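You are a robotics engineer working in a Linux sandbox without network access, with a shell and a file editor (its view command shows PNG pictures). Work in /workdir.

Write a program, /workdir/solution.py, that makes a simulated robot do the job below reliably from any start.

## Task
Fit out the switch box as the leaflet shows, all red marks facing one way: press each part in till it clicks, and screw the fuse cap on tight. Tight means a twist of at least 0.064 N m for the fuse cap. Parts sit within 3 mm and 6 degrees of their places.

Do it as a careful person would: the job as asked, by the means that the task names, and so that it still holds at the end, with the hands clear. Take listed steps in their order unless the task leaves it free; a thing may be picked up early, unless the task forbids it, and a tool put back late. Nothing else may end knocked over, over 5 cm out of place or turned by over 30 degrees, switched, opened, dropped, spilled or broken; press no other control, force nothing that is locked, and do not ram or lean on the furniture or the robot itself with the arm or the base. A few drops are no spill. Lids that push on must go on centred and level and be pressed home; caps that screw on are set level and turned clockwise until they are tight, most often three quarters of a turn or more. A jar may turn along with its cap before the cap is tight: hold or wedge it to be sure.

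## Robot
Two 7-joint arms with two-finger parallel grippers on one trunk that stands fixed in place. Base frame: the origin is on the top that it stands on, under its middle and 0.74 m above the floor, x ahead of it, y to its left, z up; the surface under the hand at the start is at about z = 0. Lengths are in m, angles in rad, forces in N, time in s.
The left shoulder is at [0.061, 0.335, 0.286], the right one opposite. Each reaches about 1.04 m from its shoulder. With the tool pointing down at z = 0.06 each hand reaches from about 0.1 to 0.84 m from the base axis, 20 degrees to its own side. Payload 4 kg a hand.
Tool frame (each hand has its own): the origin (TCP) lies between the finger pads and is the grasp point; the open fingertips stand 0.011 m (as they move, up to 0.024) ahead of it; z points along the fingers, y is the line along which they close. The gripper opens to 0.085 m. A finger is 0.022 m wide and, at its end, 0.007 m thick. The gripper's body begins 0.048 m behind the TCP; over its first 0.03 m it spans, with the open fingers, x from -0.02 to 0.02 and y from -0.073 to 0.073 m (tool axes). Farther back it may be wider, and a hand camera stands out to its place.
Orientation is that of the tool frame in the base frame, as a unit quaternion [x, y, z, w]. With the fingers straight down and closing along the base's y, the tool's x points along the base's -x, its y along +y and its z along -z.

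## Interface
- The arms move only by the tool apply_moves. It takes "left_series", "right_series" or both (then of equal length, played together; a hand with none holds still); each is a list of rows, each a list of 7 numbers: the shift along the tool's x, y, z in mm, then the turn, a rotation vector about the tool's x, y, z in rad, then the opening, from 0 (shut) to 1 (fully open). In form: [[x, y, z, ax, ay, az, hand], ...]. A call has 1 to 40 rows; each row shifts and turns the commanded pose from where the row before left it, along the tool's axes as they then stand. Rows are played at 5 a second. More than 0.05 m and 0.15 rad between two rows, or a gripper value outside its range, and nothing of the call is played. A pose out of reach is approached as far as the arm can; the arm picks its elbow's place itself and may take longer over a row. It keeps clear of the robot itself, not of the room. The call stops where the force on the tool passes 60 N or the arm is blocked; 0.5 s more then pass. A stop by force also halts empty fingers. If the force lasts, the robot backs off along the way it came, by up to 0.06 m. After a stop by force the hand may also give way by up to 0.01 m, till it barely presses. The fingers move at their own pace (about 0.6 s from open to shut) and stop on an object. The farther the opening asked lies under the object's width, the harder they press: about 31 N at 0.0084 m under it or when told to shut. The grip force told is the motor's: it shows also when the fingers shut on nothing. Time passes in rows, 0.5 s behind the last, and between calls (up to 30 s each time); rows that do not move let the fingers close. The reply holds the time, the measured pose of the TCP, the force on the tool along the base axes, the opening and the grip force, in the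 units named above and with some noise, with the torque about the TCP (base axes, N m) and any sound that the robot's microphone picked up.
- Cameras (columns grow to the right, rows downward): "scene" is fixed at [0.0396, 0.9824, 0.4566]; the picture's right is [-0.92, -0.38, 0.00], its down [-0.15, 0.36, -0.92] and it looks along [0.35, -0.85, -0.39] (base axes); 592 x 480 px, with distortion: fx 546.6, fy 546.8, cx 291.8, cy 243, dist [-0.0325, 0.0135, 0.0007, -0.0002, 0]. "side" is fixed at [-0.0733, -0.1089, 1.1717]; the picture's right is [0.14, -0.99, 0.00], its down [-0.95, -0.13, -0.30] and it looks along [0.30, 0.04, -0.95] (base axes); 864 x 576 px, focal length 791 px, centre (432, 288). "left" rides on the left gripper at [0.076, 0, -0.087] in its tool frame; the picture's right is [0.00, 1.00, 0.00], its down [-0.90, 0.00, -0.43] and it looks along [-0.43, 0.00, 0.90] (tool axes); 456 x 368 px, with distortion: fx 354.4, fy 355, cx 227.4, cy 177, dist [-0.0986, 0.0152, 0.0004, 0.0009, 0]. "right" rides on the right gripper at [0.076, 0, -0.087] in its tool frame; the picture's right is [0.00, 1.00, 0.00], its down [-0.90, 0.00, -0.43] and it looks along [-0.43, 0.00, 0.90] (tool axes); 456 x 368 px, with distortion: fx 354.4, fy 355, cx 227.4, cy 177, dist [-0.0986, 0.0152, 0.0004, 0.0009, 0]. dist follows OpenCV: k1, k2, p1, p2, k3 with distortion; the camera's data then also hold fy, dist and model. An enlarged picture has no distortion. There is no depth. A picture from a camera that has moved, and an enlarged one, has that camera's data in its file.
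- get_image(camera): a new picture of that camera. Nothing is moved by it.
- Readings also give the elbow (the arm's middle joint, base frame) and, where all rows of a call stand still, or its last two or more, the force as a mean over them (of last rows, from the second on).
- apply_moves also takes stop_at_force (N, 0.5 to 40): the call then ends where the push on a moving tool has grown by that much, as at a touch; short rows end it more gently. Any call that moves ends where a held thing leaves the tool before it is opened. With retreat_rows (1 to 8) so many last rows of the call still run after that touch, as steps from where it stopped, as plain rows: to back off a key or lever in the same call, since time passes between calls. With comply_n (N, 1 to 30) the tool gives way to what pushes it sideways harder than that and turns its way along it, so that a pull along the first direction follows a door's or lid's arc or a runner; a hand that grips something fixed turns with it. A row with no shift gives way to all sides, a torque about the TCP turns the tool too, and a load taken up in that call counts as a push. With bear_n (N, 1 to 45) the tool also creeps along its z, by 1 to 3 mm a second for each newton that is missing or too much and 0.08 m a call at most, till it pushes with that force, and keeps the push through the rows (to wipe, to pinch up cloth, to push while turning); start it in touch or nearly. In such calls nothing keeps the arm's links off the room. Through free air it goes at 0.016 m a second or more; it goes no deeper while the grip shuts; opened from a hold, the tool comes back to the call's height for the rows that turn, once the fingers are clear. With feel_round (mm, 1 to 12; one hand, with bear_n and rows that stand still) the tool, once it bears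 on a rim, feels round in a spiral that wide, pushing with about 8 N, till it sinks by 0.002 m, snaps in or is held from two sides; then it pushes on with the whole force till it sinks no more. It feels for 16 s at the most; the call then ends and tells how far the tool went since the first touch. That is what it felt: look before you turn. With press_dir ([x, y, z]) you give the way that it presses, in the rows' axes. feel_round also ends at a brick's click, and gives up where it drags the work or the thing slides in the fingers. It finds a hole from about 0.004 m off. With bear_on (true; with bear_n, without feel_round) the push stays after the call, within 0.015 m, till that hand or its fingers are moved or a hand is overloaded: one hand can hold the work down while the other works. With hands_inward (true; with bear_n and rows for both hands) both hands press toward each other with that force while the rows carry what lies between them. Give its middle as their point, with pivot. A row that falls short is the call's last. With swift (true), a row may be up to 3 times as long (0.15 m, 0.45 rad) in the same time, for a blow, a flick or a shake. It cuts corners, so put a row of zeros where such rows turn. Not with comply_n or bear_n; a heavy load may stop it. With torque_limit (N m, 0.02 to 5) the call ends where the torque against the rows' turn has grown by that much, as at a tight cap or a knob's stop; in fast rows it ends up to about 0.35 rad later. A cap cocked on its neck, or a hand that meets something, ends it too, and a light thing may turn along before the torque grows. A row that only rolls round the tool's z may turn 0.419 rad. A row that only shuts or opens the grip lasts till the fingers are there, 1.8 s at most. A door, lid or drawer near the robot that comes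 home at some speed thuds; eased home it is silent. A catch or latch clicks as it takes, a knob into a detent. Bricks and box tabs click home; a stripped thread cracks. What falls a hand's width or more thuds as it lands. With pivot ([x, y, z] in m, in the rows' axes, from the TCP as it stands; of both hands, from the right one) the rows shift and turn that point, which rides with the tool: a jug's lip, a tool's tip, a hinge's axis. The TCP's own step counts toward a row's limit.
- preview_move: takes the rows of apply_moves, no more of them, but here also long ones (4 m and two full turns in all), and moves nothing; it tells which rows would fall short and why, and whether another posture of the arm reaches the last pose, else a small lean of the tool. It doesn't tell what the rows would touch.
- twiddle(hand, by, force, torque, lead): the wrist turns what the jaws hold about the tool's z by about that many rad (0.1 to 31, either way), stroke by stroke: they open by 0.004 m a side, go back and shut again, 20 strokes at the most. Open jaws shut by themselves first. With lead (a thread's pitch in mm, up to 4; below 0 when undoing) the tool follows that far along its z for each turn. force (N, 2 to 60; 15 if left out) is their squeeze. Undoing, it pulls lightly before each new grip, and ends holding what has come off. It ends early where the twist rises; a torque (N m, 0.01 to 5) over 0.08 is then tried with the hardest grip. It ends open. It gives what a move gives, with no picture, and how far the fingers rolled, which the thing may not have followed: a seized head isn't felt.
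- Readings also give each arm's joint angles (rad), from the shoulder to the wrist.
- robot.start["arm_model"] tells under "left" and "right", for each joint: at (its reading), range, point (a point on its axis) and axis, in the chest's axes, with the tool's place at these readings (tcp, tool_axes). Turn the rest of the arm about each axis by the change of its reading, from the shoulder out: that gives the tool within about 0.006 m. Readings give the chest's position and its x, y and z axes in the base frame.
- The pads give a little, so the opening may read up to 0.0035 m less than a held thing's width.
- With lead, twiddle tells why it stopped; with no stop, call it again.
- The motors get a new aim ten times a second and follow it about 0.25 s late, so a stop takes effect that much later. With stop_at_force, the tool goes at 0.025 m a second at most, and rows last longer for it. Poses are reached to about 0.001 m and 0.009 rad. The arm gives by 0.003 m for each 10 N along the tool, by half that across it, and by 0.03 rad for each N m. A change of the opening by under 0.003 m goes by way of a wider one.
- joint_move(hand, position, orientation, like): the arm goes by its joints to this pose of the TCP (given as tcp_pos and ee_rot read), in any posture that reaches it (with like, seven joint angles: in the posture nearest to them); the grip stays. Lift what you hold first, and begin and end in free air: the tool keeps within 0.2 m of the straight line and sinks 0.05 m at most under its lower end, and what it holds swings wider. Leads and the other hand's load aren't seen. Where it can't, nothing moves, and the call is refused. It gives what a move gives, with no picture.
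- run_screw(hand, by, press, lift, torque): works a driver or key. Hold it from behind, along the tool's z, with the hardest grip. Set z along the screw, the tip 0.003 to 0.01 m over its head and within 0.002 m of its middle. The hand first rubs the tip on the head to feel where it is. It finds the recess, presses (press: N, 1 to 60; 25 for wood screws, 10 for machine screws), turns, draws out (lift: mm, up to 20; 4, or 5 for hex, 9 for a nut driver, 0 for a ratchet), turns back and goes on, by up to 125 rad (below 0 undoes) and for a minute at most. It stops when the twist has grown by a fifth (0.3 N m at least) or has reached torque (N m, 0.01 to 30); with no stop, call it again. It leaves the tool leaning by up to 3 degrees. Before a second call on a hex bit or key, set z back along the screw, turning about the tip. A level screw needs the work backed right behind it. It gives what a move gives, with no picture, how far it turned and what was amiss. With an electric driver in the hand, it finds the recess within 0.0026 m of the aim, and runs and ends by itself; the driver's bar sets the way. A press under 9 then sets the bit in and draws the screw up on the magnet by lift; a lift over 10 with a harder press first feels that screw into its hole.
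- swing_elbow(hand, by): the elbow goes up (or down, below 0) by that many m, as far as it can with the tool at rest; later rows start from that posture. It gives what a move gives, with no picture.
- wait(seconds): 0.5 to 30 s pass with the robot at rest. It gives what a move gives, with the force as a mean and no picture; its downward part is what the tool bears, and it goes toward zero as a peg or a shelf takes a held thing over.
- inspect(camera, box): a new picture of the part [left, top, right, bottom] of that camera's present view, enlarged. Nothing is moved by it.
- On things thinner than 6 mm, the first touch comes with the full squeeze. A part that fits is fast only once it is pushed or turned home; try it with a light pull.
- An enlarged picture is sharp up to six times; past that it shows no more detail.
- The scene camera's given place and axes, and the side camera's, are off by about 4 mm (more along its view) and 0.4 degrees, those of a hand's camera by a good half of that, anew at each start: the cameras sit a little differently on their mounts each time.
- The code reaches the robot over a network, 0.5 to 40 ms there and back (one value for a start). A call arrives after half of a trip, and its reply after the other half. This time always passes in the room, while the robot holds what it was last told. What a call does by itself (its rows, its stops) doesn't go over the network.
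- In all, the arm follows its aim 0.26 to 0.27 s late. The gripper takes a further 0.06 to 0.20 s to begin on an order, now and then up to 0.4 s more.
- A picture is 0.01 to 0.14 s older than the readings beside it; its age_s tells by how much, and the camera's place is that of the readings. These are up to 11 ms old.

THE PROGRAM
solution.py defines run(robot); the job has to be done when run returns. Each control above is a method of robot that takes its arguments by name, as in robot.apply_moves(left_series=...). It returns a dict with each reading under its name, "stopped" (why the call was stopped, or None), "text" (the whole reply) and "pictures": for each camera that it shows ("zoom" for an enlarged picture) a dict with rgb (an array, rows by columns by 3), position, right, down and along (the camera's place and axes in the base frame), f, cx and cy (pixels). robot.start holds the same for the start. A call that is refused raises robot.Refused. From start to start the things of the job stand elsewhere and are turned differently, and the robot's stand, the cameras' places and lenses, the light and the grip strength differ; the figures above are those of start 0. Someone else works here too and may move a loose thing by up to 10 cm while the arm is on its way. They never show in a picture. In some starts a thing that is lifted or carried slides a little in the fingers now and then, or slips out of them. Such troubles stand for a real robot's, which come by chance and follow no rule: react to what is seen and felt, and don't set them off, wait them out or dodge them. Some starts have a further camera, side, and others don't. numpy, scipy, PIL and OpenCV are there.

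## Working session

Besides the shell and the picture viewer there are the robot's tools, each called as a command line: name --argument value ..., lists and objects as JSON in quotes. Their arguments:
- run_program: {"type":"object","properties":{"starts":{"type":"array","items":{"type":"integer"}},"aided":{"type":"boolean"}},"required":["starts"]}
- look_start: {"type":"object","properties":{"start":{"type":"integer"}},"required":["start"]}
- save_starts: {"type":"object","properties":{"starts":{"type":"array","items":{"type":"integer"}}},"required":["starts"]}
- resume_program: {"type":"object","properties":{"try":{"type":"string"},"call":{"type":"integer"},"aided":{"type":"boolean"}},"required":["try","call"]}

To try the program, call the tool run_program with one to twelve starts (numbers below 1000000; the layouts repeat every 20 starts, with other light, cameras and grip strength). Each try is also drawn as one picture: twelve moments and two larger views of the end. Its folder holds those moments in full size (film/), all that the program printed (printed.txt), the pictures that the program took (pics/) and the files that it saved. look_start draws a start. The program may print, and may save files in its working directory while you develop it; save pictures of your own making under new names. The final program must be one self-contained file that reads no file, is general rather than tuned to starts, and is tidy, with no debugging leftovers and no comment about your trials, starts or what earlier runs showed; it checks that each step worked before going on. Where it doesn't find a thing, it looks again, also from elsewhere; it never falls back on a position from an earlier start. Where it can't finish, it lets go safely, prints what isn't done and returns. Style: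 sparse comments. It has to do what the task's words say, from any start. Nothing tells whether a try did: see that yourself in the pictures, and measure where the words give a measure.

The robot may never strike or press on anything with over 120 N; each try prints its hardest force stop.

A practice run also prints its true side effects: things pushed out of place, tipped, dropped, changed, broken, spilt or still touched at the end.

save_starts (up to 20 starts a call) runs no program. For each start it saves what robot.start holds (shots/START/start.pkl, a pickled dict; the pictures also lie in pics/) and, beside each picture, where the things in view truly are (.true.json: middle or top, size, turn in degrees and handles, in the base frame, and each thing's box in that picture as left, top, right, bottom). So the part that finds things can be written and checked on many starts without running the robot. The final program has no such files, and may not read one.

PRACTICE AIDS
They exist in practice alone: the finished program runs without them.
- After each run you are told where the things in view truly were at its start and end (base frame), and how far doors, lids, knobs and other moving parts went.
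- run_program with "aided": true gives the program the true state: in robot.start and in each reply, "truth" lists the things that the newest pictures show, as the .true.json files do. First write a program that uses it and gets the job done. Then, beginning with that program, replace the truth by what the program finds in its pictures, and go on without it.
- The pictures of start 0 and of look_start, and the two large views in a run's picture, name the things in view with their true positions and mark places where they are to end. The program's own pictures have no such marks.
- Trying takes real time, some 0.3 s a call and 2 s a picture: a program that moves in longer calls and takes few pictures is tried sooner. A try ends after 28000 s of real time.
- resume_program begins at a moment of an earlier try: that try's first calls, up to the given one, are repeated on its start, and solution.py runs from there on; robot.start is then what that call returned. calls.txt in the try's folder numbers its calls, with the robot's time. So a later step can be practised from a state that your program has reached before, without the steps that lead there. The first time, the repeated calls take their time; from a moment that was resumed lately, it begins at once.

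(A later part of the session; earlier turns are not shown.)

```bash
cd /workdir && head -c 9000 runs/022_start42/log.txt | cut -c1-330; grep -n -c . runs/022_start42/log.txt; grep -B3 'no clear way' runs/022_start42/log.txt | cut -c1-120 | head -40
```

```text
  25   61.3 visit right [302.1  16.5  21.1] 0.42
  27   66.0 visit right [302.1  16.5  21.1] 0.3
  29   70.6 visit right [302.1  16.5  21.1] 0.42
  31   76.3 visit right [302.1  16.5  21.1] 0.3
  32   76.3 calib right [-0.1  0.3 -2.6] [ 0.1 -0.2  0.1] box [303.6  24.3  -0. ] yaw -177.2 tilt 0.0 sup 0.83
  34   89.4 visit left [304.   16.8  21. ] 0.42
  36   93.9 visit left [304.   16.8  21. ] 0.3
  38   98.6 visit left [304.   16.8  21. ] 0.42
  40  103.9 visit left [304.   16.8  21. ] 0.3
  41  103.9 calib left [ 1.2  0.3 -2.8] [ 0.1  0.1 -0.2] box [303.7  23.4   0. ] yaw -177.0 tilt 0.0 sup 0.83
  41  103.9 table [-104. -644.  696.  624.] | leaflet [487.5  -4.7   0. ] yaw -89.8 tilt 0.0 | box [303.7  23.4   0. ] yaw -177.0 tilt 0.0 | tray [322.4 289.6  -0.1] yaw 89.8 tilt 0.0 | tray [ 323.3 -320.2   -0.1] yaw 90.0 tilt 0.0 | rack [ 321.4 -321.5    4. ] yaw -90.1 tilt 0.0
  44  120.1 visit right [ 226.3 -382.3   19.8] 0.25
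  45  120.1 see fuse mid [ 226.1 -384.1   19.8] yaw -90.0 tilt 0.0 fit 0.83 v1 SURE
  45  120.1 examined fuse -> [ 1.8 -0.2  0. ] [0.  0.  0.1]
  46  120.1 see frame mid [ 264.9 -502.8    5. ] yaw 4.1 tilt 0.0 fit 0.21 v1 
  47  120.1 see fuse cap mid [ 286.6 -446.6   14. ] yaw -2.6 tilt 0.0 fit 0.89 v1 SURE
  47  120.1 see fuse cap mid [ 290.3 -463.7   13.5] yaw 0.5 tilt 96.3 fit 0.39 v1 
  48  120.1 see knob mid [ 300.7 -486.    18.8] yaw 147.1 tilt 75.7 fit 0.31 v1 
  49  127.7 visit right [ 336.5 -279.5   16. ] 0.3
  50  127.7 see frame mid [ 336.6 -278.9   16. ] yaw -90.1 tilt 0.0 fit 0.66 v1 
  50  127.7 examined frame -> [-0.6  0.2  0. ] [0. 0. 0.]
  52  133.1 visit right [ 336.6 -278.9   16. ] 0.3
  53  133.1 see frame mid [ 336.8 -278.9   16. ] yaw -90.2 tilt 0.0 fit 0.81 v1 SURE
  53  133.1 examined frame -> [-0.   0.1  0. ] [ 0.  -0.  -0.1]
  55  135.1 visit right [ 421.5 -279.6   16. ] 0.3
  56  135.1 see frame mid [ 422.1 -279.1   16. ] yaw -90.2 tilt 0.0 fit 0.81 v1 SURE
  56  135.1 examined frame -> [-0.5  0.7  0. ] [ 0.   0.  -0.1]
  58  135.1 see knob mid [ 518.5 -427.7    8.3] yaw 84.6 tilt 0.0 fit 0.87 v1 SURE
  59  140.8 visit right [  8. 116.   0.] 0.34
  61  140.8 see two-pin socket mid [ 18.2 118.6  15. ] yaw 112.3 tilt 0.0 fit 0.87 v1 SURE
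  62  140.8 see narrow switch mid [ 41.2 239.4  17. ] yaw -35.0 tilt 0.0 fit 0.90 v1 SURE
  65  151.7 visit left [408. 416.   0.] 0.34
  67  151.7 see three-pin socket mid [400.3 402.2  19. ] yaw 8.3 tilt 0.0 fit 0.95 v1 SURE
  68  151.7 see pilot lamp mid [365.  483.1  16.5] yaw 112.6 tilt 0.0 fit 0.85 v1 SURE
  69  151.7 see narrow switch mid [225.7 379.8  21. ] yaw -109.4 tilt 0.0 fit 0.86 v1 SURE
  70  151.7 see adaptor mid [383.5 482.8  30.1] yaw -144.8 tilt 114.4 fit 0.30 v1 
  72  161.3 visit right [ 248. -560.    0.] 0.34
  74  161.3 see night lamp mid [ 247.7 -543.3   30.5] yaw 141.5 tilt 0.0 fit 0.81 v1 SURE
  75  166.9 visit right [428. 220.   0.] 0.34
  77  166.9 see fan regulator mid [419.6 213.   24.5] yaw 36.9 tilt 0.0 fit 0.73 v1 
  78  175.6 visit right [419.6 213.   24.5] 0.25
  79  175.6 see fan regulator mid [419.3 212.9  24.5] yaw 36.8 tilt 0.0 fit 0.86 v1 SURE
  79  175.6 examined fan regulator -> [-0.3  0.1 -0. ] [ 0.   0.  -0.1]
  81  175.6 see wide switch mid [405.7 304.2  21. ] yaw 81.0 tilt 0.0 fit 0.88 v1 SURE
  82  178.7 visit right [276. 164.   0.] 0.34
  84  178.7 see fuse holder mid [276.8 167.5  22. ] yaw 136.6 tilt 0.0 fit 0.83 v1 SURE
  88  193.3 visit left [628. 528.   0.] 0.34
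  93  212.1 visit right [ -40. -368.    0.] 0.34
  96  224.7 visit right [ 632. -492.    0.] 0.34
  99  237.5 visit left [-40. 368.   0.] 0.34
 102  244.5 visit right [  24. -396.    0.] 0.34
 104  244.5 see fuse cap mid [ 152.6 -426.9   14.1] yaw -91.4 tilt 87.3 fit 0.15 v1 
 106  252.8 visit left [196. 600.   0.] 0.34
 109  266.1 visit right [ 672. -564.    0.] 0.34
 112  273.8 visit right [  32. -396.    0.] 0.34
 114  273.8 see knob mid [ 155.4 -416.    17.1] yaw 67.1 tilt 94.1 fit 0.19 v1 
 115  282.9 visit right [ 672. -244.    0.] 0.34
 117  285.8 visit right [ 408. -484.    0.] 0.34
 119  288.2 visit right [ 196. -604.    0.] 0.34
 121  290.7 visit right [  16. -520.    0.] 0.34
 122  290.7 see frame mid [  40.8 -364.7    5. ] yaw 71.0 tilt 0.0 fit 0.23 v1 
 123  294.8 visit right [ 160. -432.    0.] 0.34
 124  294.8 see frame mid [ 357.5 -452.2    9. ] yaw 178.7 tilt 0.0 fit 0.15 v1 
 124  294.8 see frame mid [  26.8 -385.    16.5] yaw 3.9 tilt 3.9 fit 0.28 v1 
 125  294.8 see night lamp mid [ 247.7 -544.3   30.5] yaw 141.8 tilt 0.0 fit 0.67 v1 
 126  294.8 see fuse cap mid [ 287.  -446.8   14. ] yaw -16.8 tilt 0.0 fit 0.88 v1 SURE
 127  301.5 visit right [ 247.7 -544.3   30.5] 0.25
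 128  301.5 see night lamp mid [ 247.4 -542.4   30.5] yaw 141.6 tilt 0.0 fit 0.79 v1 SURE
 128  301.5 examined night lamp -> [ 1.4 -1.3  0. ] [-0.   0.  -0.2]
 129  301.5 see frame mid [ 102.9 -622.2    5. ] yaw -0.0 tilt 0.0 fit 0.31 v1 
 130  301.5 see fuse mid [ 241.6 -487.1   15.8] yaw 9.7 tilt 0.0 fit 0.34 v1 
 131  307.4 visit right [ 420. -476.    0.] 0.34
 132  307.4 see frame mid [ 509.6 -406.6    5. ] yaw 89.7 tilt 0.0 fit 0.29 v1 
 132  307.4 see frame mid [ 417.3 -276.1    5. ] yaw 89.6 tilt 0.0 fit 0.69 v1 
 132  307.4 see frame mid [ 328.6 -276.2    5. ] yaw 89.7 tilt 0.0 fit 0.66 v1 
 133  307.4 see knob mid [ 519.1 -426.5    8.2] yaw 84.2 tilt 0.0 fit 0.86 v1 SURE
 134  311.2 visit right [ 417.3 -276.1    5. ] 0.3
 135  311.2 see frame mid [ 421.8 -279.    16. ] yaw 89.9 tilt 0.0 fit 0.81 v1 SURE
 135  311.2 examined frame -> [-2.9 -4.6 11. ] [-0.   0.   0.3]
 136  311.2 see frame mid [ 474.4 -285.6   16. ] yaw 89.9 tilt 0.0 fit 0.53 v1 
 137  311.2 see fuse mid [ 407.1 -160.9   17.3] yaw 4.4 tilt 29.3 fit 0.41 v1 
 138  315.4 visit right [ 328.6 -276.2    5. ] 0.3
 139  315.4 see frame mid [ 336.6 -279.2   16. ] yaw 89.7 tilt 0.0 fit 0.84 v1 SURE
 139  315.4 examined frame -> [-2.9 -8.  11. ] [-0.   0.   0.1]
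 141  321.8 visit right [ 612. -236.    0.] 0.34
 143  323.8 visit right [ 474.4 -285.6   16. ] 0.3
 144  323.8 see frame mid [ 474.8 -284.9   16. ] yaw 89.9 tilt 0.0 fit 0.40 v1 
 144  323.8 see frame mid [ 474.7 -285.8   16.1] yaw 89.9 tilt 0.0 fit 0.45 v2 
 144  323.8 examined frame -> GONE
 147  336.7 visit left [ 16. 500.   0.] 0.34
 149  342.1 visit left [268. 220.   0.] 0.34
 151  342.1 see fan regulator mid [420.2 212.1  24.5] yaw 37.0 tilt 0.0 fit 0.97 v1 SURE
 152  342.1 see narrow switch mid [225.8 381.   21. ] yaw -110.8 tilt 0.0 fit 0.86 v1 SURE
 153  342.1 see fuse holder mid [276.4 166.5  22. ] yaw 136.8 tilt 0.0 fit 0.85 v1 SURE
 154  342.1 see wide switch mid [ 31.4 123.4  31. ] yaw 116.4 tilt 6.4 fit 0.51 v1 
 155  349.9 visit left [ 31.4 123.4  31. ] 0.25
 156  349.9 see two-pin socket mid [ 17.5 117.6  15. ] yaw 112.7 tilt 0.0 fit 0.92 v1 SURE
 156  349.9 examined wide switch -> [  2.5  11.9 -15.3] [-5.7 -2.9 -3.6]
 158  349.9 see narrow switch mid [ 40.9 238.6  17. ] yaw -34.6 tilt 0.0 fit 0.87 v1 SURE
 159  349.9 see knob mid [ 21.7 226.2   8.3] yaw -49.7 tilt 0.0 fit 0.07 v1 
 160  356.5 visit left [400. 300.   0.] 0.34
 162  356.5 see wide switch mid [405.7 303.   21. ] yaw 81.3 tilt 0.0 fit 0.92 v1 SURE
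 163  356.5 see three-pin socket mid [400.5 402.6  19. ] yaw 8.4 tilt 0.0 fit 0.91 v1 SURE
 164  356.5 see pilot lamp mid [365.1 483.2  16.5] yaw 112.9 tilt 0.0 fit 0.87 v1 SURE
 165  360.8 visit left [364. 516.   0.] 0.34
 167  366.9 visit left [  92. -116.    0.] 0.34
 169  368.8 visit left [152.   0.   0.] 0.34
 171  368.8 see adaptor mid [153.2 -16.9  21. ] yaw -178.2 tilt 0.0 fit 0.87 v1 SURE
 172  376.6 visit left [636. 544.   0.] 0.34
 173  376.6 TROUBLE no clear way
 173  376.6 TROUBLE no clear way
 173  376.6 TROUBLE no clear way
 173  376.6 TROUBLE no clear way
 175  384.0 visit left [452.   8.   0.] 0.34
 178  398.0 visit right [ 644. -584.    0.] 0.34
 182  415.9 visit left [652. 248.   0.] 0.34
 184  420.8 visit left [ -64. -124.    0.] 0.34
 188  431.4 visit right [  12. -384.    0.] 0.34
 190  431.4 see fuse mid [ 164.2 -443.7    9.6] yaw -2.9 tilt 84.5 fit 0.35 v1 
 192  441.5 visit right [-16.  76.   0.] 0.34
 195  452.2 visit right [ 396. -608.    0.] 0.34
 197  456.0 visit right [  80. -400.    0.] 0.34
 199  459.4 visit right [   8. -380.    0.] 0.34
 201  459.4 see fuse mid [ 159.4 -422.7   17.7] yaw -12.1 tilt 29.5 fit 0.52 v1 
 202  463.5 visit right [ 159.4 -422.7   17.7] 0.25
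 203  463.5 see fuse mid [ 162.8 -421.     5.8] yaw 0.5 tilt 80.8 fit 0.20 v1 
 203  463.5 see fuse mid [ 164.2 -421.     5.9] yaw 1.0 tilt 80.9 fit 0.28 v2 
 203  463.5 examined fuse -> GONE
 205  469.4 visit right [ 500. -452.    0.] 0.34
 208  476.8 visit left [492. 328.   0.] 0.34
 210  476.8 see fuse mid [482.7 386.    6. ] yaw 5.6 tilt 82.8 fit 0.50 v1 
 211  484.1 visit left [482.7 386.    6. ] 0.25
 212  484.1 see fuse mid [479.4 393.6   6. ] yaw 2.1 tilt 68.6 fit 0.00 v1 
 212  484.1 see fuse mid [479.3 378.   10.9] yaw -0.2 tilt 83.7 fit 0.15 v2 
 212  484.1 examined fuse -> GONE
 214  491.7 visit left 
1397
 169  368.8 visit left [152.   0.   0.] 0.34
 171  368.8 see adaptor mid [153.2 -16.9  21. ] yaw -178.2 tilt 0.0 fit 0.87 v1 SURE
 172  376.6 visit left [636. 544.   0.] 0.34
 173  376.6 TROUBLE no clear way
 173  376.6 TROUBLE no clear way
 173  376.6 TROUBLE no clear way
 173  376.6 TROUBLE no clear way
--
 290  632.8 visit left [628. 400.   0.] 0.34
 293  649.2 visit right [ 640. -580.    0.] 0.34
 295  652.9 visit right [452.  12.   0.] 0.34
 296  652.9 TROUBLE no clear way
 296  652.9 TROUBLE no clear way
 296  652.9 TROUBLE no clear way
 296  652.9 TROUBLE no clear way
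--
 535 1139.7    apply r {'stop_at_force': 2.5} [444.5 -95.7  44.2] F [0.4, -0.6, 0.7] gap 0.0241 stopped in row 15 (right
 538 1143.1 == narrow switch
 540 1150.1 visit left [224. 564.   0.] 0.34
 541 1150.1 TROUBLE no clear way
 542 1153.7 TROUBLE no clear way
 542 1153.7 TROUBLE no clear way
 542 1153.7 TROUBLE no clear way
--
 551 1171.8 visit right [ 456. -152.    0.] 0.34
 554 1178.1 visit left [496. 296.   0.] 0.34
 559 1193.7 visit right [ -44. -372.    0.] 0.34
 560 1193.7 TROUBLE no clear way
 560 1193.7 TROUBLE no clear way
 560 1193.7 TROUBLE no clear way
 560 1193.7 TROUBLE no clear way
--
 708 1478.8 visit left [-48. -72.   0.] 0.34
 710 1478.8 see fuse mid [ -52.4 -105.2   16.6] yaw 140.0 tilt 26.6 fit 0.00 v1 
 711 1485.3 visit left [656. 256.   0.] 0.34
 713 1493.9 TROUBLE no clear way
 713 1493.9 TROUBLE no clear way
 713 1493.9 TROUBLE no clear way
 713 1493.9 TROUBLE no clear way
--
```

```bash
cd /workdir && cat my/replay.py src/kin.py; sed -n 60,346p src/geom.py
```

```text
# replay.py RUN [from-call]: runs the present source against a recorded try, up to the first call that differs
import sys,pickle,subprocess,cv2,numpy as np,glob,os
class Diverged(BaseException): pass
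class Replay:
    replay=True
    class Refused(Exception): pass
    def __init__(s,run,loose=False,stop=None):
        s.dir=f'/workdir/runs/{run}'; s.start,s.calls=pickle.load(open(s.dir+'/rec.pkl','rb')); s.files=sorted(glob.glob(s.dir+'/pics/*_zoom.png'),key=lambda f:int(f.split('/')[-1].split('_')[0])); s.k=0; s.i=0; s.loose=loose; s.stop=stop
    def __getattr__(s,name):
        def call(**k):
            if s.i>=len(s.calls) or s.i==s.stop: raise Diverged('end')
            n,kk,r=s.calls[s.i]; s.i+=1
            if n!=name or (name=='joint_move' and np.abs(np.subtract(k['position'],kk['position'])).max()>0.02): raise Diverged(f'call {s.i}: {name} vs {n}')
            if isinstance(r,str): raise s.Refused(r)
            r=dict(r)
            if name=='inspect':
                p=r['pictures']['zoom']; rgb=cv2.imread(s.files[s.k])[:,:,::-1].copy(); s.k+=1; assert int(rgb.sum())==p['rgb']; r['pictures']={'zoom':dict(p,rgb=rgb)}
            return r
        return call
def program(path=None):
    if not path: path=f'/tmp/dev_{os.getpid()}.py'; subprocess.run(['/workdir/my/mk.sh','dev',path])
    g={'__name__':'sol'}; exec(compile(open(path).read(),path,'exec'),g); return g
def until(run,stop,g=None):
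    "replays up to call `stop`; gives the program's globals and the job"
    g=g or program(); jobs=[]; g['wrap'](g['Job'],'__init__',lambda s,r:jobs.append(s))
    try: g['run'](Replay(run,stop=stop))
    except Diverged as e: print('stopped:',e)
    return g,jobs[0]
if __name__=='__main__':
    g,job=until(sys.argv[1],int(sys.argv[3]) if sys.argv[3:] else None)
    print('\n'.join(l for l in g['LOG'] if int(l[:4])>=int((sys.argv+[0])[2])))
from geom import *


class Chain:
    """Kinematics of one arm, for many postures at once."""

    def __init__(self, model, chest):
        self.range = np.array(model['range'])
        self.axis, self.point = np.array(model['axis'], float), np.array(model['point']) + chest
        self.axis /= np.linalg.norm(self.axis, axis=1)[:, None]
        self.tool = pose(Rot.from_matrix(np.array(model['tool_axes']).T).as_matrix(), np.array(model['tcp']) + chest)
        links = self.links(-np.array([model['at']]))[0]
        self.point = np.einsum('jab,jb->ja', links[:, :3, :3], self.point) + links[:, :3, 3]
        self.axis = np.einsum('jab,jb->ja', links[:, :3, :3], self.axis)
        self.tool = links[6] @ self.tool
        self.sign = np.sign(self.axis[:, 1] + self.axis[:, 2])
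        self.shoulder = np.r_[self.point[0, :2], self.point[1, 2]]
        self.upper, self.fore, self.hand = np.diff([*self.point[[1, 3, 5], 2], self.tool[2, 3]])

    def links(self, q):
        out, T = np.empty((len(q), 7, 4, 4)), np.eye(4)
        for j in range(7):
            E = np.tile(np.eye(4), (len(q), 1, 1))
            E[:, :3, :3] = rot(self.axis[j], q[:, j])
            E[:, :3, 3] = self.point[j] - E[:, :3, :3] @ self.point[j]
            out[:, j] = T = T @ E
        return out

    def solve(self, T):
        """Elbow-up postures for tool poses T, and which of them are valid."""
        Y, Z = np.eye(3)[1:]
        w = T[:, :3, 3] - self.hand * T[:, :3, 2] - self.shoulder
        d = np.linalg.norm(w, axis=1)
        a, b = self.upper, self.fore
        q = np.zeros((len(T), 7))
        q[:, 0] = np.arctan2(w[:, 1], w[:, 0])
        q[:, 3] = np.arccos(np.clip((d * d - a * a - b * b) / (2 * a * b), -0.9, 0.99))
        q[:, 1] = np.arccos(w[:, 2] / d) - np.arctan2(b * np.sin(q[:, 3]), a + b * np.cos(q[:, 3]))
        W = (rot(Z, q[:, 0]) @ rot(Y, q[:, 1] + q[:, 3])).transpose(0, 2, 1) @ T[:, :3, :3] @ self.tool[:3, :3].T
        q[:, 4] = np.arctan(W[:, 1, 2] / (W[:, 0, 2] + 1e-12))
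        W = rot(Z, -q[:, 4]) @ W
        q[:, 5] = np.arctan2(W[:, 0, 2], W[:, 2, 2])
        q[:, 6] = np.arctan2(W[:, 1, 0], W[:, 1, 1])
        q *= self.sign
        for _ in range(5):
            L = self.links(q)
            now = L[:, 6] @ self.tool
            err = np.c_[T[:, :3, 3] - now[:, :3, 3],
                        0.3 * Rot.from_matrix(T[:, :3, :3] @ now[:, :3, :3].transpose(0, 2, 1)).as_rotvec()]
            ax = np.einsum('njab,jb->nja', L[:, :, :3, :3], self.axis)
            pt = np.einsum('njab,jb->nja', L[:, :, :3, :3], self.point) + L[:, :, :3, 3]
            J = np.concatenate([np.cross(ax, now[:, None, :3, 3] - pt), 0.3 * ax], 2)
            q += (J @ np.linalg.solve(J.transpose(0, 2, 1) @ J + 1e-5 * np.eye(6), err[..., None]))[..., 0]
        q[:, 6] = (q[:, 6] + np.pi) % (2 * np.pi) - np.pi
        ok = (np.linalg.norm(err, axis=1) < 1e-3) & (q > self.range[:, 0] + 0.04).all(1) & (q < self.range[:, 1] - 0.04).all(1)
        return q, ok

def rotvec(R):
    return Rot.from_matrix(R).as_rotvec()


def pose(R=None, p=(0, 0, 0)):
    T = np.eye(4)
    T[:3, 3] = p
    if R is not None:
        T[:3, :3] = R
    return T


def inv(T):
    return np.linalg.inv(T)


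def apply(T, P):
    return P @ T[:3, :3].T + T[:3, 3]


def shifted(T, d):
    return pose(T[:3, :3], T[:3, 3] + d)


def ring(r, n=24):
    a = np.arange(n) * 2 * np.pi / n
    return r * np.c_[np.cos(a), np.sin(a)]


def rect(w, l):
    return np.array([[w, l], [-w, l], [-w, -l], [w, -l]]) / 2


def level(outline, z, at=(0, 0)):
    return np.c_[outline + at, np.full(len(outline), z)]


def block(w, l, z0, z1, at=(0, 0), r=0):
    if not r:
        return np.r_[level(rect(w, l), z0, at), level(rect(w, l), z1, at)]
    ball = np.concatenate([level(ring(r * np.cos(a), 12), r * np.sin(a)) for a in np.radians(np.arange(-90, 91, 30))])
    return (block(w - 2 * r, l - 2 * r, z0 + r, z1 - r, at)[:, None] + ball).reshape(-1, 3)


def lathe(*profile, at=(0, 0), n=24):
    return np.concatenate([level(ring(r, n), z, at) for r, z in profile])


class Shape:
    """Convex solids and flat marks, given in mm as (points, paint), sampled along edges and faces."""

    def __init__(self, solids, marks=(), step=1.0, symmetry=1):
        self.solids, self.marks, self.symmetry = list(solids), list(marks), symmetry
        edges, faces, planes = [], [], []
        rng = np.random.default_rng(0)

        def add_edge(a, b, left, right, crease):
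            n = max(1, round(np.linalg.norm(b - a) / step))
            points = a + np.outer((np.arange(n) + 0.5) / n, b - a)
            edges.append(np.c_[points, np.tile([*unit(b - a), *left, *right, crease, np.linalg.norm(b - a) / n], (n, 1))])

        for points, paint in solids:
            hull = ConvexHull(points)
            normal = hull.equations[:, :3]
            planes.append(np.unique(hull.equations.round(6), axis=0) * [1, 1, 1, MM])
            bend = np.einsum('nd,nkd->nk', normal, normal[hull.neighbors])
            for i, k in np.argwhere((bend < 0.9999) & (hull.neighbors > np.arange(len(bend))[:, None])):
                add_edge(*points[np.delete(hull.simplices[i], k)], normal[i], normal[hull.neighbors[i, k]], bend[i, k] < 0.6)
            tri = points[hull.simplices]
            area = np.linalg.norm(np.cross(tri[:, 1] - tri[:, 0], tri[:, 2] - tri[:, 0]), axis=1) / 2
            n = int(area.sum() / (3 * step) ** 2) + 1
            pick = np.searchsorted(np.cumsum(area), (np.arange(n) + 0.5) / n * area.sum())
            spots = np.einsum('nk,nkd->nd', rng.dirichlet([1, 1, 1], n), tri[pick])
            faces.append(np.c_[spots, normal[pick], np.tile([area.sum() / n, PAINT[paint]], (n, 1))])
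        faces = np.concatenate(faces)
        for outline, paint in marks:
            ahead, middle = np.roll(outline, -1, axis=0), outline.mean(0)
            up = np.cross(outline - middle, ahead - middle).sum(0) / 2
            area, up = np.linalg.norm(up), unit(up)
            for a, b in zip(outline, ahead):
                add_edge(a, b, up, up, True)
            faces = faces[(np.abs((faces[:, :3] - middle) @ up) > 0.6)
                          | (np.cross(ahead - outline, faces[:, None, :3] - outline) @ up < 0).any(1)]
            spots = np.concatenate([middle + k * (outline[::len(outline) // 4] - middle) for k in (0.25, 0.55)]) + 0.3 * up
            weight = max(area, min(4 * area, 200)) / len(spots)
            faces = np.r_[faces, np.c_[spots, np.tile([*up, weight, PAINT[paint]], (len(spots), 1))]]
        edges = np.concatenate(edges)
        self.point, self.tangent, self.side = edges[:, :3] * MM, edges[:, 3:6], edges[:, 6:12].reshape(-1, 2, 3)
        self.crease, self.length = edges[:, 12] > 0, edges[:, 13]
        self.spot, self.normal, self.area, self.paint = faces[:, :3] * MM, faces[:, 3:6], faces[:, 6], faces[:, 7].astype(int)
        self.planes, self.first = np.concatenate(planes), np.cumsum([0] + [len(p) for p in planes[:-1]])
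        corners = np.concatenate([s[0] for s in solids]) * MM
        self.corners = corners[ConvexHull(corners).vertices]
        self.middle = (corners.min(0) + corners.max(0)) / 2
        self.radius = np.linalg.norm(self.corners - self.middle, axis=1).max()
        cloud = np.r_[corners, self.point, self.spot]
        self.cloud = cloud[np.unique((cloud / (3 * step * MM)).round(), axis=0, return_index=True)[1]]
        self.templates = {}

    def hides(self, P, eye, margin=-0.15 * MM):
        d = P @ self.planes[:, :3].T + self.planes[:, 3] - margin
        rate = self.planes[:, :3] @ eye + self.planes[:, 3] - margin - d
        t = -d / np.where(np.abs(rate) < 1e-9, 1e-9, rate)
        enter = np.maximum.reduceat(np.where(rate <= -1e-9, t, 0), self.first, axis=1)
        leave = np.minimum.reduceat(np.where(rate <= -1e-9, 1, t), self.first, axis=1)
        return (np.maximum(enter, 0) < np.minimum(leave, 1)).any(1)

    def distance(self, P):
        return np.maximum.reduceat(P @ self.planes[:, :3].T + self.planes[:, 3], self.first, axis=1).min(1)

    def edges_seen(self, eye):
        facing = np.einsum('nkd,nd->nk', self.side, unit(eye - self.point))
        front = (facing > 0).sum(1)
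        i = np.flatnonzero((front == 1) | (front == 2) & self.crease & (facing.min(1) > 0.08))
        return i[~self.hides(self.point[i], eye)]

    def spots_seen(self, eye):
        facing = np.einsum('nd,nd->n', self.normal, unit(eye - self.spot))
        i = np.flatnonzero(facing > 0.15)
        i = i[~self.hides(self.spot[i], eye)]
        return i, self.area[i] * facing[i]


class View:
    """One undistorted picture with the pose of its camera."""

    def __init__(self, picture, mount=np.eye(4)):
        axes = Rot.from_matrix(np.c_[picture['right'], picture['down'], picture['along']]).as_matrix()
        self.given = pose(axes, picture['position'])
        self.T = self.given @ mount
        self.f, self.centre = picture['f'], np.array([picture['cx'], picture['cy']]) - 0.5
        self.rgb = cv2.GaussianBlur(picture['rgb'].astype(np.float32), (0, 0), 0.8)
        self.size = np.array(self.rgb.shape[1::-1])
        self.colour = (self.rgb.astype(np.int32) >> 2) @ np.int32([4096, 64, 1])
        self.open = np.ones(self.rgb.shape[:2], np.uint8)
        self.blockers = []

    @property
    def eye(self):
        return self.T[:3, 3]

    def project(self, P):
        c = (P - self.eye) @ self.T[:3, :3]
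        return c[..., :2] / np.maximum(c[..., 2:], 1e-3) * self.f + self.centre

    def ground(self, uv, z):
        d = np.concatenate([(uv - self.centre) / self.f, np.ones_like(uv[..., :1])], -1) @ self.T[:3, :3].T
        return self.eye + d * (z - self.eye[2]) / np.minimum(d[..., 2:], -1e-3)

    def scale(self, p):
        return self.f / ((p - self.eye) @ self.T[:3, 2])

    def shows(self, P, border=3):
        uv, rays = self.project(P), unit(P - self.eye)
        ok = ((uv > border) & (uv < self.size - 1 - border)).all(1)
        for shape, T, margin in self.blockers:
            middle = apply(T, shape.middle)
            near = ok & (np.linalg.norm(np.cross(rays, middle - self.eye), axis=1) < shape.radius + margin)
            if near.any():
                ok[near] = ~shape.hides(apply(inv(T), P[near]), apply(inv(T), self.eye), margin)
        return ok

    def outline(self, shape, T):
        """Indices, places, pixels and pixel normals of the shape's visible edge samples."""
        i = shape.edges_seen(apply(inv(T), self.eye))
        i = i[self.shows(apply(T, shape.point[i]))]
        P = apply(T, shape.point[i])
        uv = self.project(P)
        t = self.project(P + 1e-4 * shape.tangent[i] @ T[:3, :3].T) - uv
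        seen = np.linalg.norm(t, axis=1) / (1e-4 * self.scale(P)) * shape.length[i]
        return i, P, uv, unit(t[:, ::-1] * [1, -1]), seen

    def cover(self, shape, T, grow=0):
        mask = np.zeros_like(self.open)
        for points, _ in shape.solids:
            uv = self.project(apply(T, points * MM)).clip(-5000, 5000).round().astype(np.int32)
            cv2.fillConvexPoly(mask, cv2.convexHull(uv), 1)
        return cv2.dilate(mask, np.ones((2 * grow + 1,) * 2)) > 0

    def pick(self, image, P):
        u, v = np.moveaxis(np.clip(self.project(P) + 1.5, 0, self.size + 1).astype(int), -1, 0)
        return np.pad(image, 1)[v, u]

    @functools.lru_cache(4)
    def evidence(self):
        """Maps at four scales that speak for edges by direction and for paints by slope."""
        dx, dy = (cv2.Sobel(self.rgb, -1, 1 - a, a) / 4 for a in (0, 1))
        xx, yy, xy = (dx * dx).sum(2), (dy * dy).sum(2), (dx * dy).sum(2)
        strength = np.clip((np.sqrt(xx + yy) / (np.linalg.norm(self.rgb, axis=2) + 40) - 0.025) / 0.1, 0, 1)
        turn = np.arctan2(2 * xy, xx - yy)[..., None] - np.arange(8, dtype=np.float32) * np.pi / 4
        m, maps = np.dstack([np.uint8(255 * strength[..., None] * np.maximum(np.cos(turn), 0) ** 2), PAINT_BYTES[self.colour]]), []
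        m[self.open == 0] = NEUTRAL
        for _ in range(4):
            maps.append(np.pad(cv2.GaussianBlur(m, (3, 3), 0.6), ((1, 1), (1, 1), (0, 0)), constant_values=NEUTRAL))
            m[..., :8] = cv2.dilate(m[..., :8].copy(), np.ones((3, 3)))
            m = cv2.resize(m, None, fx=0.5, fy=0.5)
        return maps


def sample(image, uv):
    uv = uv.astype(np.float32)
    return cv2.remap(image, uv[..., 0], uv[..., 1], cv2.INTER_LINEAR, borderMode=cv2.BORDER_REPLICATE)


def find_edges(view, uv, normal, reach):
    """Offset in pixels to the likeliest edge along each normal, and its contrast."""
    n = int(reach) + 3
    steps = np.arange(-n - 1, n + 2)
    line = uv[:, None] + steps[:, None] * normal[:, None]
    aside = 1.2 * normal[:, None, ::-1] * [1, -1]
    profile = (sample(view.rgb, line) + sample(view.rgb, line + aside) + sample(view.rgb, line - aside)) / 3
    slope = np.linalg.norm(profile[:, 2:] - profile[:, :-2], axis=2)
    contrast = slope / (np.linalg.norm(profile[:, 1:-1], axis=2) + 40)
    a, b, c = slope[:, :-2], slope[:, 1:-1], slope[:, 2:]
    worth = np.where((b >= a) & (b > c), np.sqrt(np.minimum(contrast[:, 1:-1], 0.25)), 0)
    k = np.argmax(worth * np.exp(-(steps[2:-2] / reach) ** 2), axis=1)
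    rows = np.arange(len(uv))
    a, b, c = a[rows, k], b[rows, k], c[rows, k]
    return steps[2:-2][k] + (a - c) / np.minimum(2 * (a - 2 * b + c), -1e-6), worth[rows, k] ** 2


def edge_terms(view, shape, T, reach):
    """Edge misses in m, their weights, and their slopes by a shift and a turn of the shape about its middle."""
    i, P, uv, normal, seen = view.outline(shape, T)
    if not len(i):
        return i, P, np.zeros((0, 3)), np.zeros(0), np.zeros(0), seen
    scale = view.scale(P)
    miss, contrast = find_edges(view, uv, normal, max(reach * scale.mean(), 1.5))
    pull = np.c_[normal, -np.einsum('nd,nd->n', normal, uv - view.centre) / view.f] @ view.T[:3, :3].T
    return i, P, pull, miss / scale, np.clip((contrast - 0.012) / 0.04, 0, 1), seen


def nudge(T, d, about):
    R = Rot.from_rotvec(d[3:]).as_matrix()
    return pose(R, about + d[:3] - R @ about) @ T


def refine(shape, views, T, slack, reaches=(3, 2, 1.2, 0.7, 0.5), axes=np.eye(3)):
    """Fits the pose to the pictures' edges; slack is the leeway for shifts and turns along the given axes."""
    start, frame = T, np.kron(np.eye(2), axes)
    prior = frame @ np.diag(1 / np.square(slack)) @ frame.T
    for reach in np.array(reaches) * MM:
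        middle = apply(T, shape.middle)
        _, P, pull, miss, sure, seen = (np.concatenate(v) for v in zip(*(edge_terms(v, shape, T, reach) for v in views)))
        J = np.c_[pull, np.cross(P - middle, pull)]
        off = np.r_[middle - apply(start, shape.middle), rotvec(T[:3, :3] @ start[:3, :3].T)]
        d = np.zeros(6)
        for width in (1, 0.5, 0.35):
            w = sure * seen / (1 + ((miss - J @ d) / (width * reach)) ** 2) ** 2 / (1.5 * reach) ** 2
            d = np.linalg.solve(J.T * w @ J + prior, J.T * w @ miss - prior @ off)
        T = nudge(T, d, middle)
    return T


def support(shape, views, T, within=0.6 * MM):
    """Share of the visible outline that lies on edges in the pictures, and the visible length in mm."""
    found = total = 0
    for view in views:
        i, P, _, miss, sure, seen = edge_terms(view, shape, T, within)
        if len(i):
            found += (sure * seen)[np.abs(miss) < max(within, 1 / view.scale(P).mean())].sum()
            total += seen.sum()
    return found / max(total, 1), total


def calibrate(shape, views, T, slack):
    """Fits the camera's place on its mount together with the pose of one thing seen from several sides."""
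    mount, prior = np.eye(4), np.diag(1 / np.square([*slack, 0.004, 0.004, 0.004, 0.007, 0.007, 0.007]))
    off = np.zeros(12)
    for reach in np.array([5, 4, 3, 2, 1.5, 1, 0.7, 0.7]) * MM:
        middle, rows = apply(T, shape.middle), []
        for view in views:
            view.T = view.given @ mount
            _, P, pull, miss, sure, seen = edge_terms(view, shape, T, reach)
            R = view.T[:3, :3]
            rows.append((np.c_[pull, np.cross(P - middle, pull), -pull @ R, -np.cross(P - view.eye, pull) @ R], miss, sure * seen))
        J, miss, sure = (np.concatenate(v) for v in zip(*rows))
        d = np.zeros(12)
        for width in (1, 0.5, 0.35):
            w = sure / (1 + ((miss - J @ d) / (width * reach)) ** 2) ** 2 / (1.5 * reach) ** 2
            d = np.linalg.solve(J.T * w @ J + prior, J.T * w @ miss - prior @ off)
        off += d
        T, mount = nudge(T, d[:6], middle), mount @ nudge(np.eye(4), d[6:], np.zeros(3))
    for view in views:
        view.T = view.given @ mount
    return T, mount
```

```bash
cd /workdir && cp -r src my/src_v3 && cat > solution.py <<'P'
import numpy as np
from scipy.spatial.transform import Rotation as Rot
def run(robot):
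    r=robot.start; hand='right'; op=(0.0242-0.01)/0.085
    def go(tag,rows,**k):
        nonlocal r
        t=r['t']
        try: r=robot.apply_moves(**{hand+'_series':[[*map(float,x),op] for x in rows]},**k)
        except robot.Refused as e: print(tag,'REFUSED',e); return
        extra=[l for l in r['text'].split('\n') if not l.startswith(('left_','right_','chest','t:','stops so','truth')) and 'joints allow' not in l]
        print(tag,k,'dt %.1f'%(r['t']-t),np.round(np.array(r[hand+'_tcp_pos'])*1000,1),r[hand+'_contact_force'],r[hand+'_ft_torque'],np.round(np.degrees(Rot.from_quat(r[hand+'_ee_rot']).as_euler('xyz')),1),' / '.join(extra)[:200])
    S=[0]*6
    def unload():
        for _ in range(3):
            R=Rot.from_quat(r[hand+'_ee_rot']).as_matrix()
            F=np.array(r[hand+'_contact_force'])-[0,0,1]
            go('  unload',[[*(F@R/[6.7,6.7,3.3]),0,0,0],S,S])
            if abs(r[hand+'_contact_force'][2])<2.5: break
    go('A',[S]*6,bear_n=18,comply_n=1.5)
    unload()
    go('B',[S]*6,bear_n=18)
    unload()
    go('C',[S]*8,bear_n=24,comply_n=1)
    unload()
    R=Rot.from_quat(r[hand+'_ee_rot']).as_matrix()
    rad=np.array(r[hand+'_tcp_pos'])-[0.061,-0.335,0]; rad[2]=0; rad/=np.linalg.norm(rad)
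    for k in (0.15,0.3):
        d=-np.array([0,0,1])-k*rad
        go('D%g'%k,[S]*6,bear_n=18,press_dir=(d@R/np.linalg.norm(d)).tolist())
        unload()
    go('E',[[0,0,0.05,0,0,0]]*8,bear_n=18,comply_n=1.5)
    unload()
    go('F',[S]*6,bear_n=10,feel_round=1)
    unload()
    go('G',[S]*6,bear_n=18,feel_round=1,comply_n=2)
    unload()
P
```

```text
(no output)
```

resume_program --try "022_start43" --call 117

```text
start 43: the program ran to its end; ended at 330 s after 32 calls; force stops 0; side effects: sb lamp is still touched; picture: runs/023_start43/film.png
truly, at the start (base frame, m): cartridge fuse middle [0.276, -0.335, 0.02], turned -90.0 degrees; switch box middle [0.406, 0.04, 0.021], turned -91.0 degrees; pilot lamp module middle [0.18, 0.069, 0.017], turned -50.0 degrees; narrow switch module middle [0.267, 0.026, 0.017], turned -56.0 degrees; three-pin socket module middle [0.472, 0.37, 0.019], turned 42.0 degrees; fan regulator module middle [0.237, 0.552, 0.021], turned -156.0 degrees; fuse holder module middle [0.449, 0.193, 0.022], turned 111.0 degrees; narrow switch module middle [0.423, 0.294, 0.021], turned -42.0 degrees; two-pin socket module middle [0.24, 0.399, 0.019], turned 75.0 degrees; wide switch module middle [0.352, 0.38, 0.021], turned 117.0 degrees; trim frame middle [0.386, -0.23, 0.016], turned -90.0 degrees; trim frame middle [0.471, -0.23, 0.016], turned -90.0 degrees; regulator knob middle [0.597, -0.408, 0.009], turned 50.0 degrees; fuse cap middle [0.246, -0.476, 0.01], turned 0.0 degrees; three-pin adaptor middle [0.301, -0.135, 0.029], turned 17.0 degrees; plug-in night lamp middle [0.231, -0.186, 0.035], turned 14.0 degrees
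truly, at the end (base frame, m): cartridge fuse middle [0.276, -0.335, 0.02], turned -90.0 degrees; switch box middle [0.406, 0.04, 0.021], turned -91.0 degrees; pilot lamp module middle [0.442, 0.102, 0.041], turned -92.0 degrees; narrow switch module middle [0.267, 0.026, 0.017], turned -56.0 degrees; three-pin socket module middle [0.472, 0.37, 0.019], turned 42.0 degrees; fan regulator module middle [0.237, 0.552, 0.021], turned -156.0 degrees; fuse holder module middle [0.449, 0.193, 0.022], turned 111.0 degrees; narrow switch module middle [0.423, 0.294, 0.021], turned -42.0 degrees; two-pin socket module middle [0.24, 0.399, 0.019], turned 75.0 degrees; wide switch module middle [0.352, 0.38, 0.021], turned 117.0 degrees; trim frame middle [0.386, -0.23, 0.016], turned -90.0 degrees; trim frame middle [0.471, -0.23, 0.016], turned -90.0 degrees; regulator knob middle [0.597, -0.408, 0.009], turned 50.0 degrees; fuse cap middle [0.246, -0.476, 0.01], turned 0.0 degrees; three-pin adaptor middle [0.301, -0.135, 0.029], turned 17.0 degrees; plug-in night lamp middle [0.231, -0.186, 0.035], turned 14.0 degrees
} dt 1.2 [441.9 102.   70. ] [3.2, 5.7, 6.2] [0.3, -0.21, -0.01] [179.7   0.3  -1.4] 
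  unload {} dt 1.1 [441.9 102.1  70. ] [4.2, 5.4, 4.4] [0.32, -0.27, 0.0] [179.5   0.3  -1.5] 
D0.15 {'bear_n': 18, 'press_dir': [-0.08868208107967059, 0.10633804116397298, 0.9903674618528158]} dt 1.8 [441.9 102.1  70. ] [2.9, 1.8, 17.6] [0.13, -0.11, 0.01] [179.5   0.3  -1.5] 
  unload {} dt 1.1 [441.9 102.   70. ] [3.4, 2.8, 9.8] [0.13, -0.18, -0.01] [179.7   0.3  -1.5] 
  unload {} dt 1.1 [441.8 102.   70. ] [4.4, 4.7, 4.6] [0.17, -0.25, 0.02] [179.7   0.3  -1.5] 
  unload {} dt 1.2 [441.9 102.   70. ] [2.1, 3.5, 3.7] [0.16, -0.25, -0.02] [179.7   0.5  -1.5] 
D0.3 {'bear_n': 18, 'press_dir': [-0.1774308694073348, 0.21372151491743785, 0.9606463452502975]} dt 1.7 [441.8 101.9  70. ] [2.7, 2.6, 17.5] [0.04, -0.1, 0.03] [179.7   0.5  -1.5] 
  unload {} dt 1.2 [441.8 102.   70. ] [2.2, 5.0, 9.2] [0.19, -0.12, 0.0] [179.5   0.3  -1.5] 
  unload {} dt 1.1 [441.8 101.9  70. ] [6.0, 6.2, 8.0] [0.25, -0.16, 0.03] [179.5   0.3  -1.5] 
  unload {} dt 1.1 [441.8 102.   70. ] [2.3, 3.3, 5.3] [0.31, -0.19, 0.0] [179.5   0.5  -1.5] 
E {'bear_n': 18, 'comply_n': 1.5} dt 2.2 [441.9 102.3  69.9] [0.1, 0.2, 17.4] [0.12, -0.15, 0.01] [179.    0.6  -1.5] 
  unload {} dt 1.1 [441.9 102.5  69.9] [3.4, 2.1, 10.8] [0.13, -0.27, 0.0] [178.6   0.7  -1.5] 
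  unload {} dt 1.1 [442.  102.5  69.9] [3.3, 2.8, 5.0] [0.2, -0.31, -0.01] [178.6   0.8  -1.5] 
  unload {} dt 1.2 [442.  102.5  70. ] [2.0, 3.0, 4.2] [0.24, -0.26, 0.0] [178.6   0.9  -1.5] 
F {'bear_n': 10, 'feel_round': 1} dt 16.7 [442.2 102.3  70. ] [1.2, 4.4, 6.8] [0.18, -0.13, -0.01] [178.7   1.4  -0.7] the right tool went since the first touch: [0.0002, -0.0002, 0.0001]
  unload {} dt 1.2 [442.2 102.5  70. ] [-0.8, 4.3, 4.2] [0.18, -0.07, 0.08] [178.4   1.4  -1.4] 
  unload {} dt 1.1 [442.5 102.9  70.2] [-0.8, 1.3, 3.9] [0.23, -0.09, 0.04] [178.3   1.4  -1.5] 
  unload {} dt 1.1 [442.5 102.9  70.2] [-0.2, 1.9, 2.5] [0.2, -0.13, 0.01] [178.1   1.3  -1.6] 
G {'bear_n': 18, 'feel_round': 1, 'comply_n': 2} dt 17.2 [442.4 102.8  70. ] [-1.0, 1.6, 8.8] [0.11, -0.11, 0.1] [178.4   1.2  -2.2] the right tool went since the first touch: [-0.0001, -0.0001, -0.0002]
  unload {} dt 1.1 [442.5 102.8  70. ] [0.8, 1.4, 4.9] [0.12, -0.09, -0.05] [178.3   1.3  -1.9] 
  unload {} dt 1.2 [442.5 102.8  70. ] [0.0, 1.1, 2.9] [0.14, -0.11, -0.04] [178.3   1.3  -1.9] 
  unload {} dt 1.1 [442.5 102.8  70. ] [0.5, 2.5, 1.6] [0.2, -0.17, -0.03] [178.3   1.3  -1.9]
```

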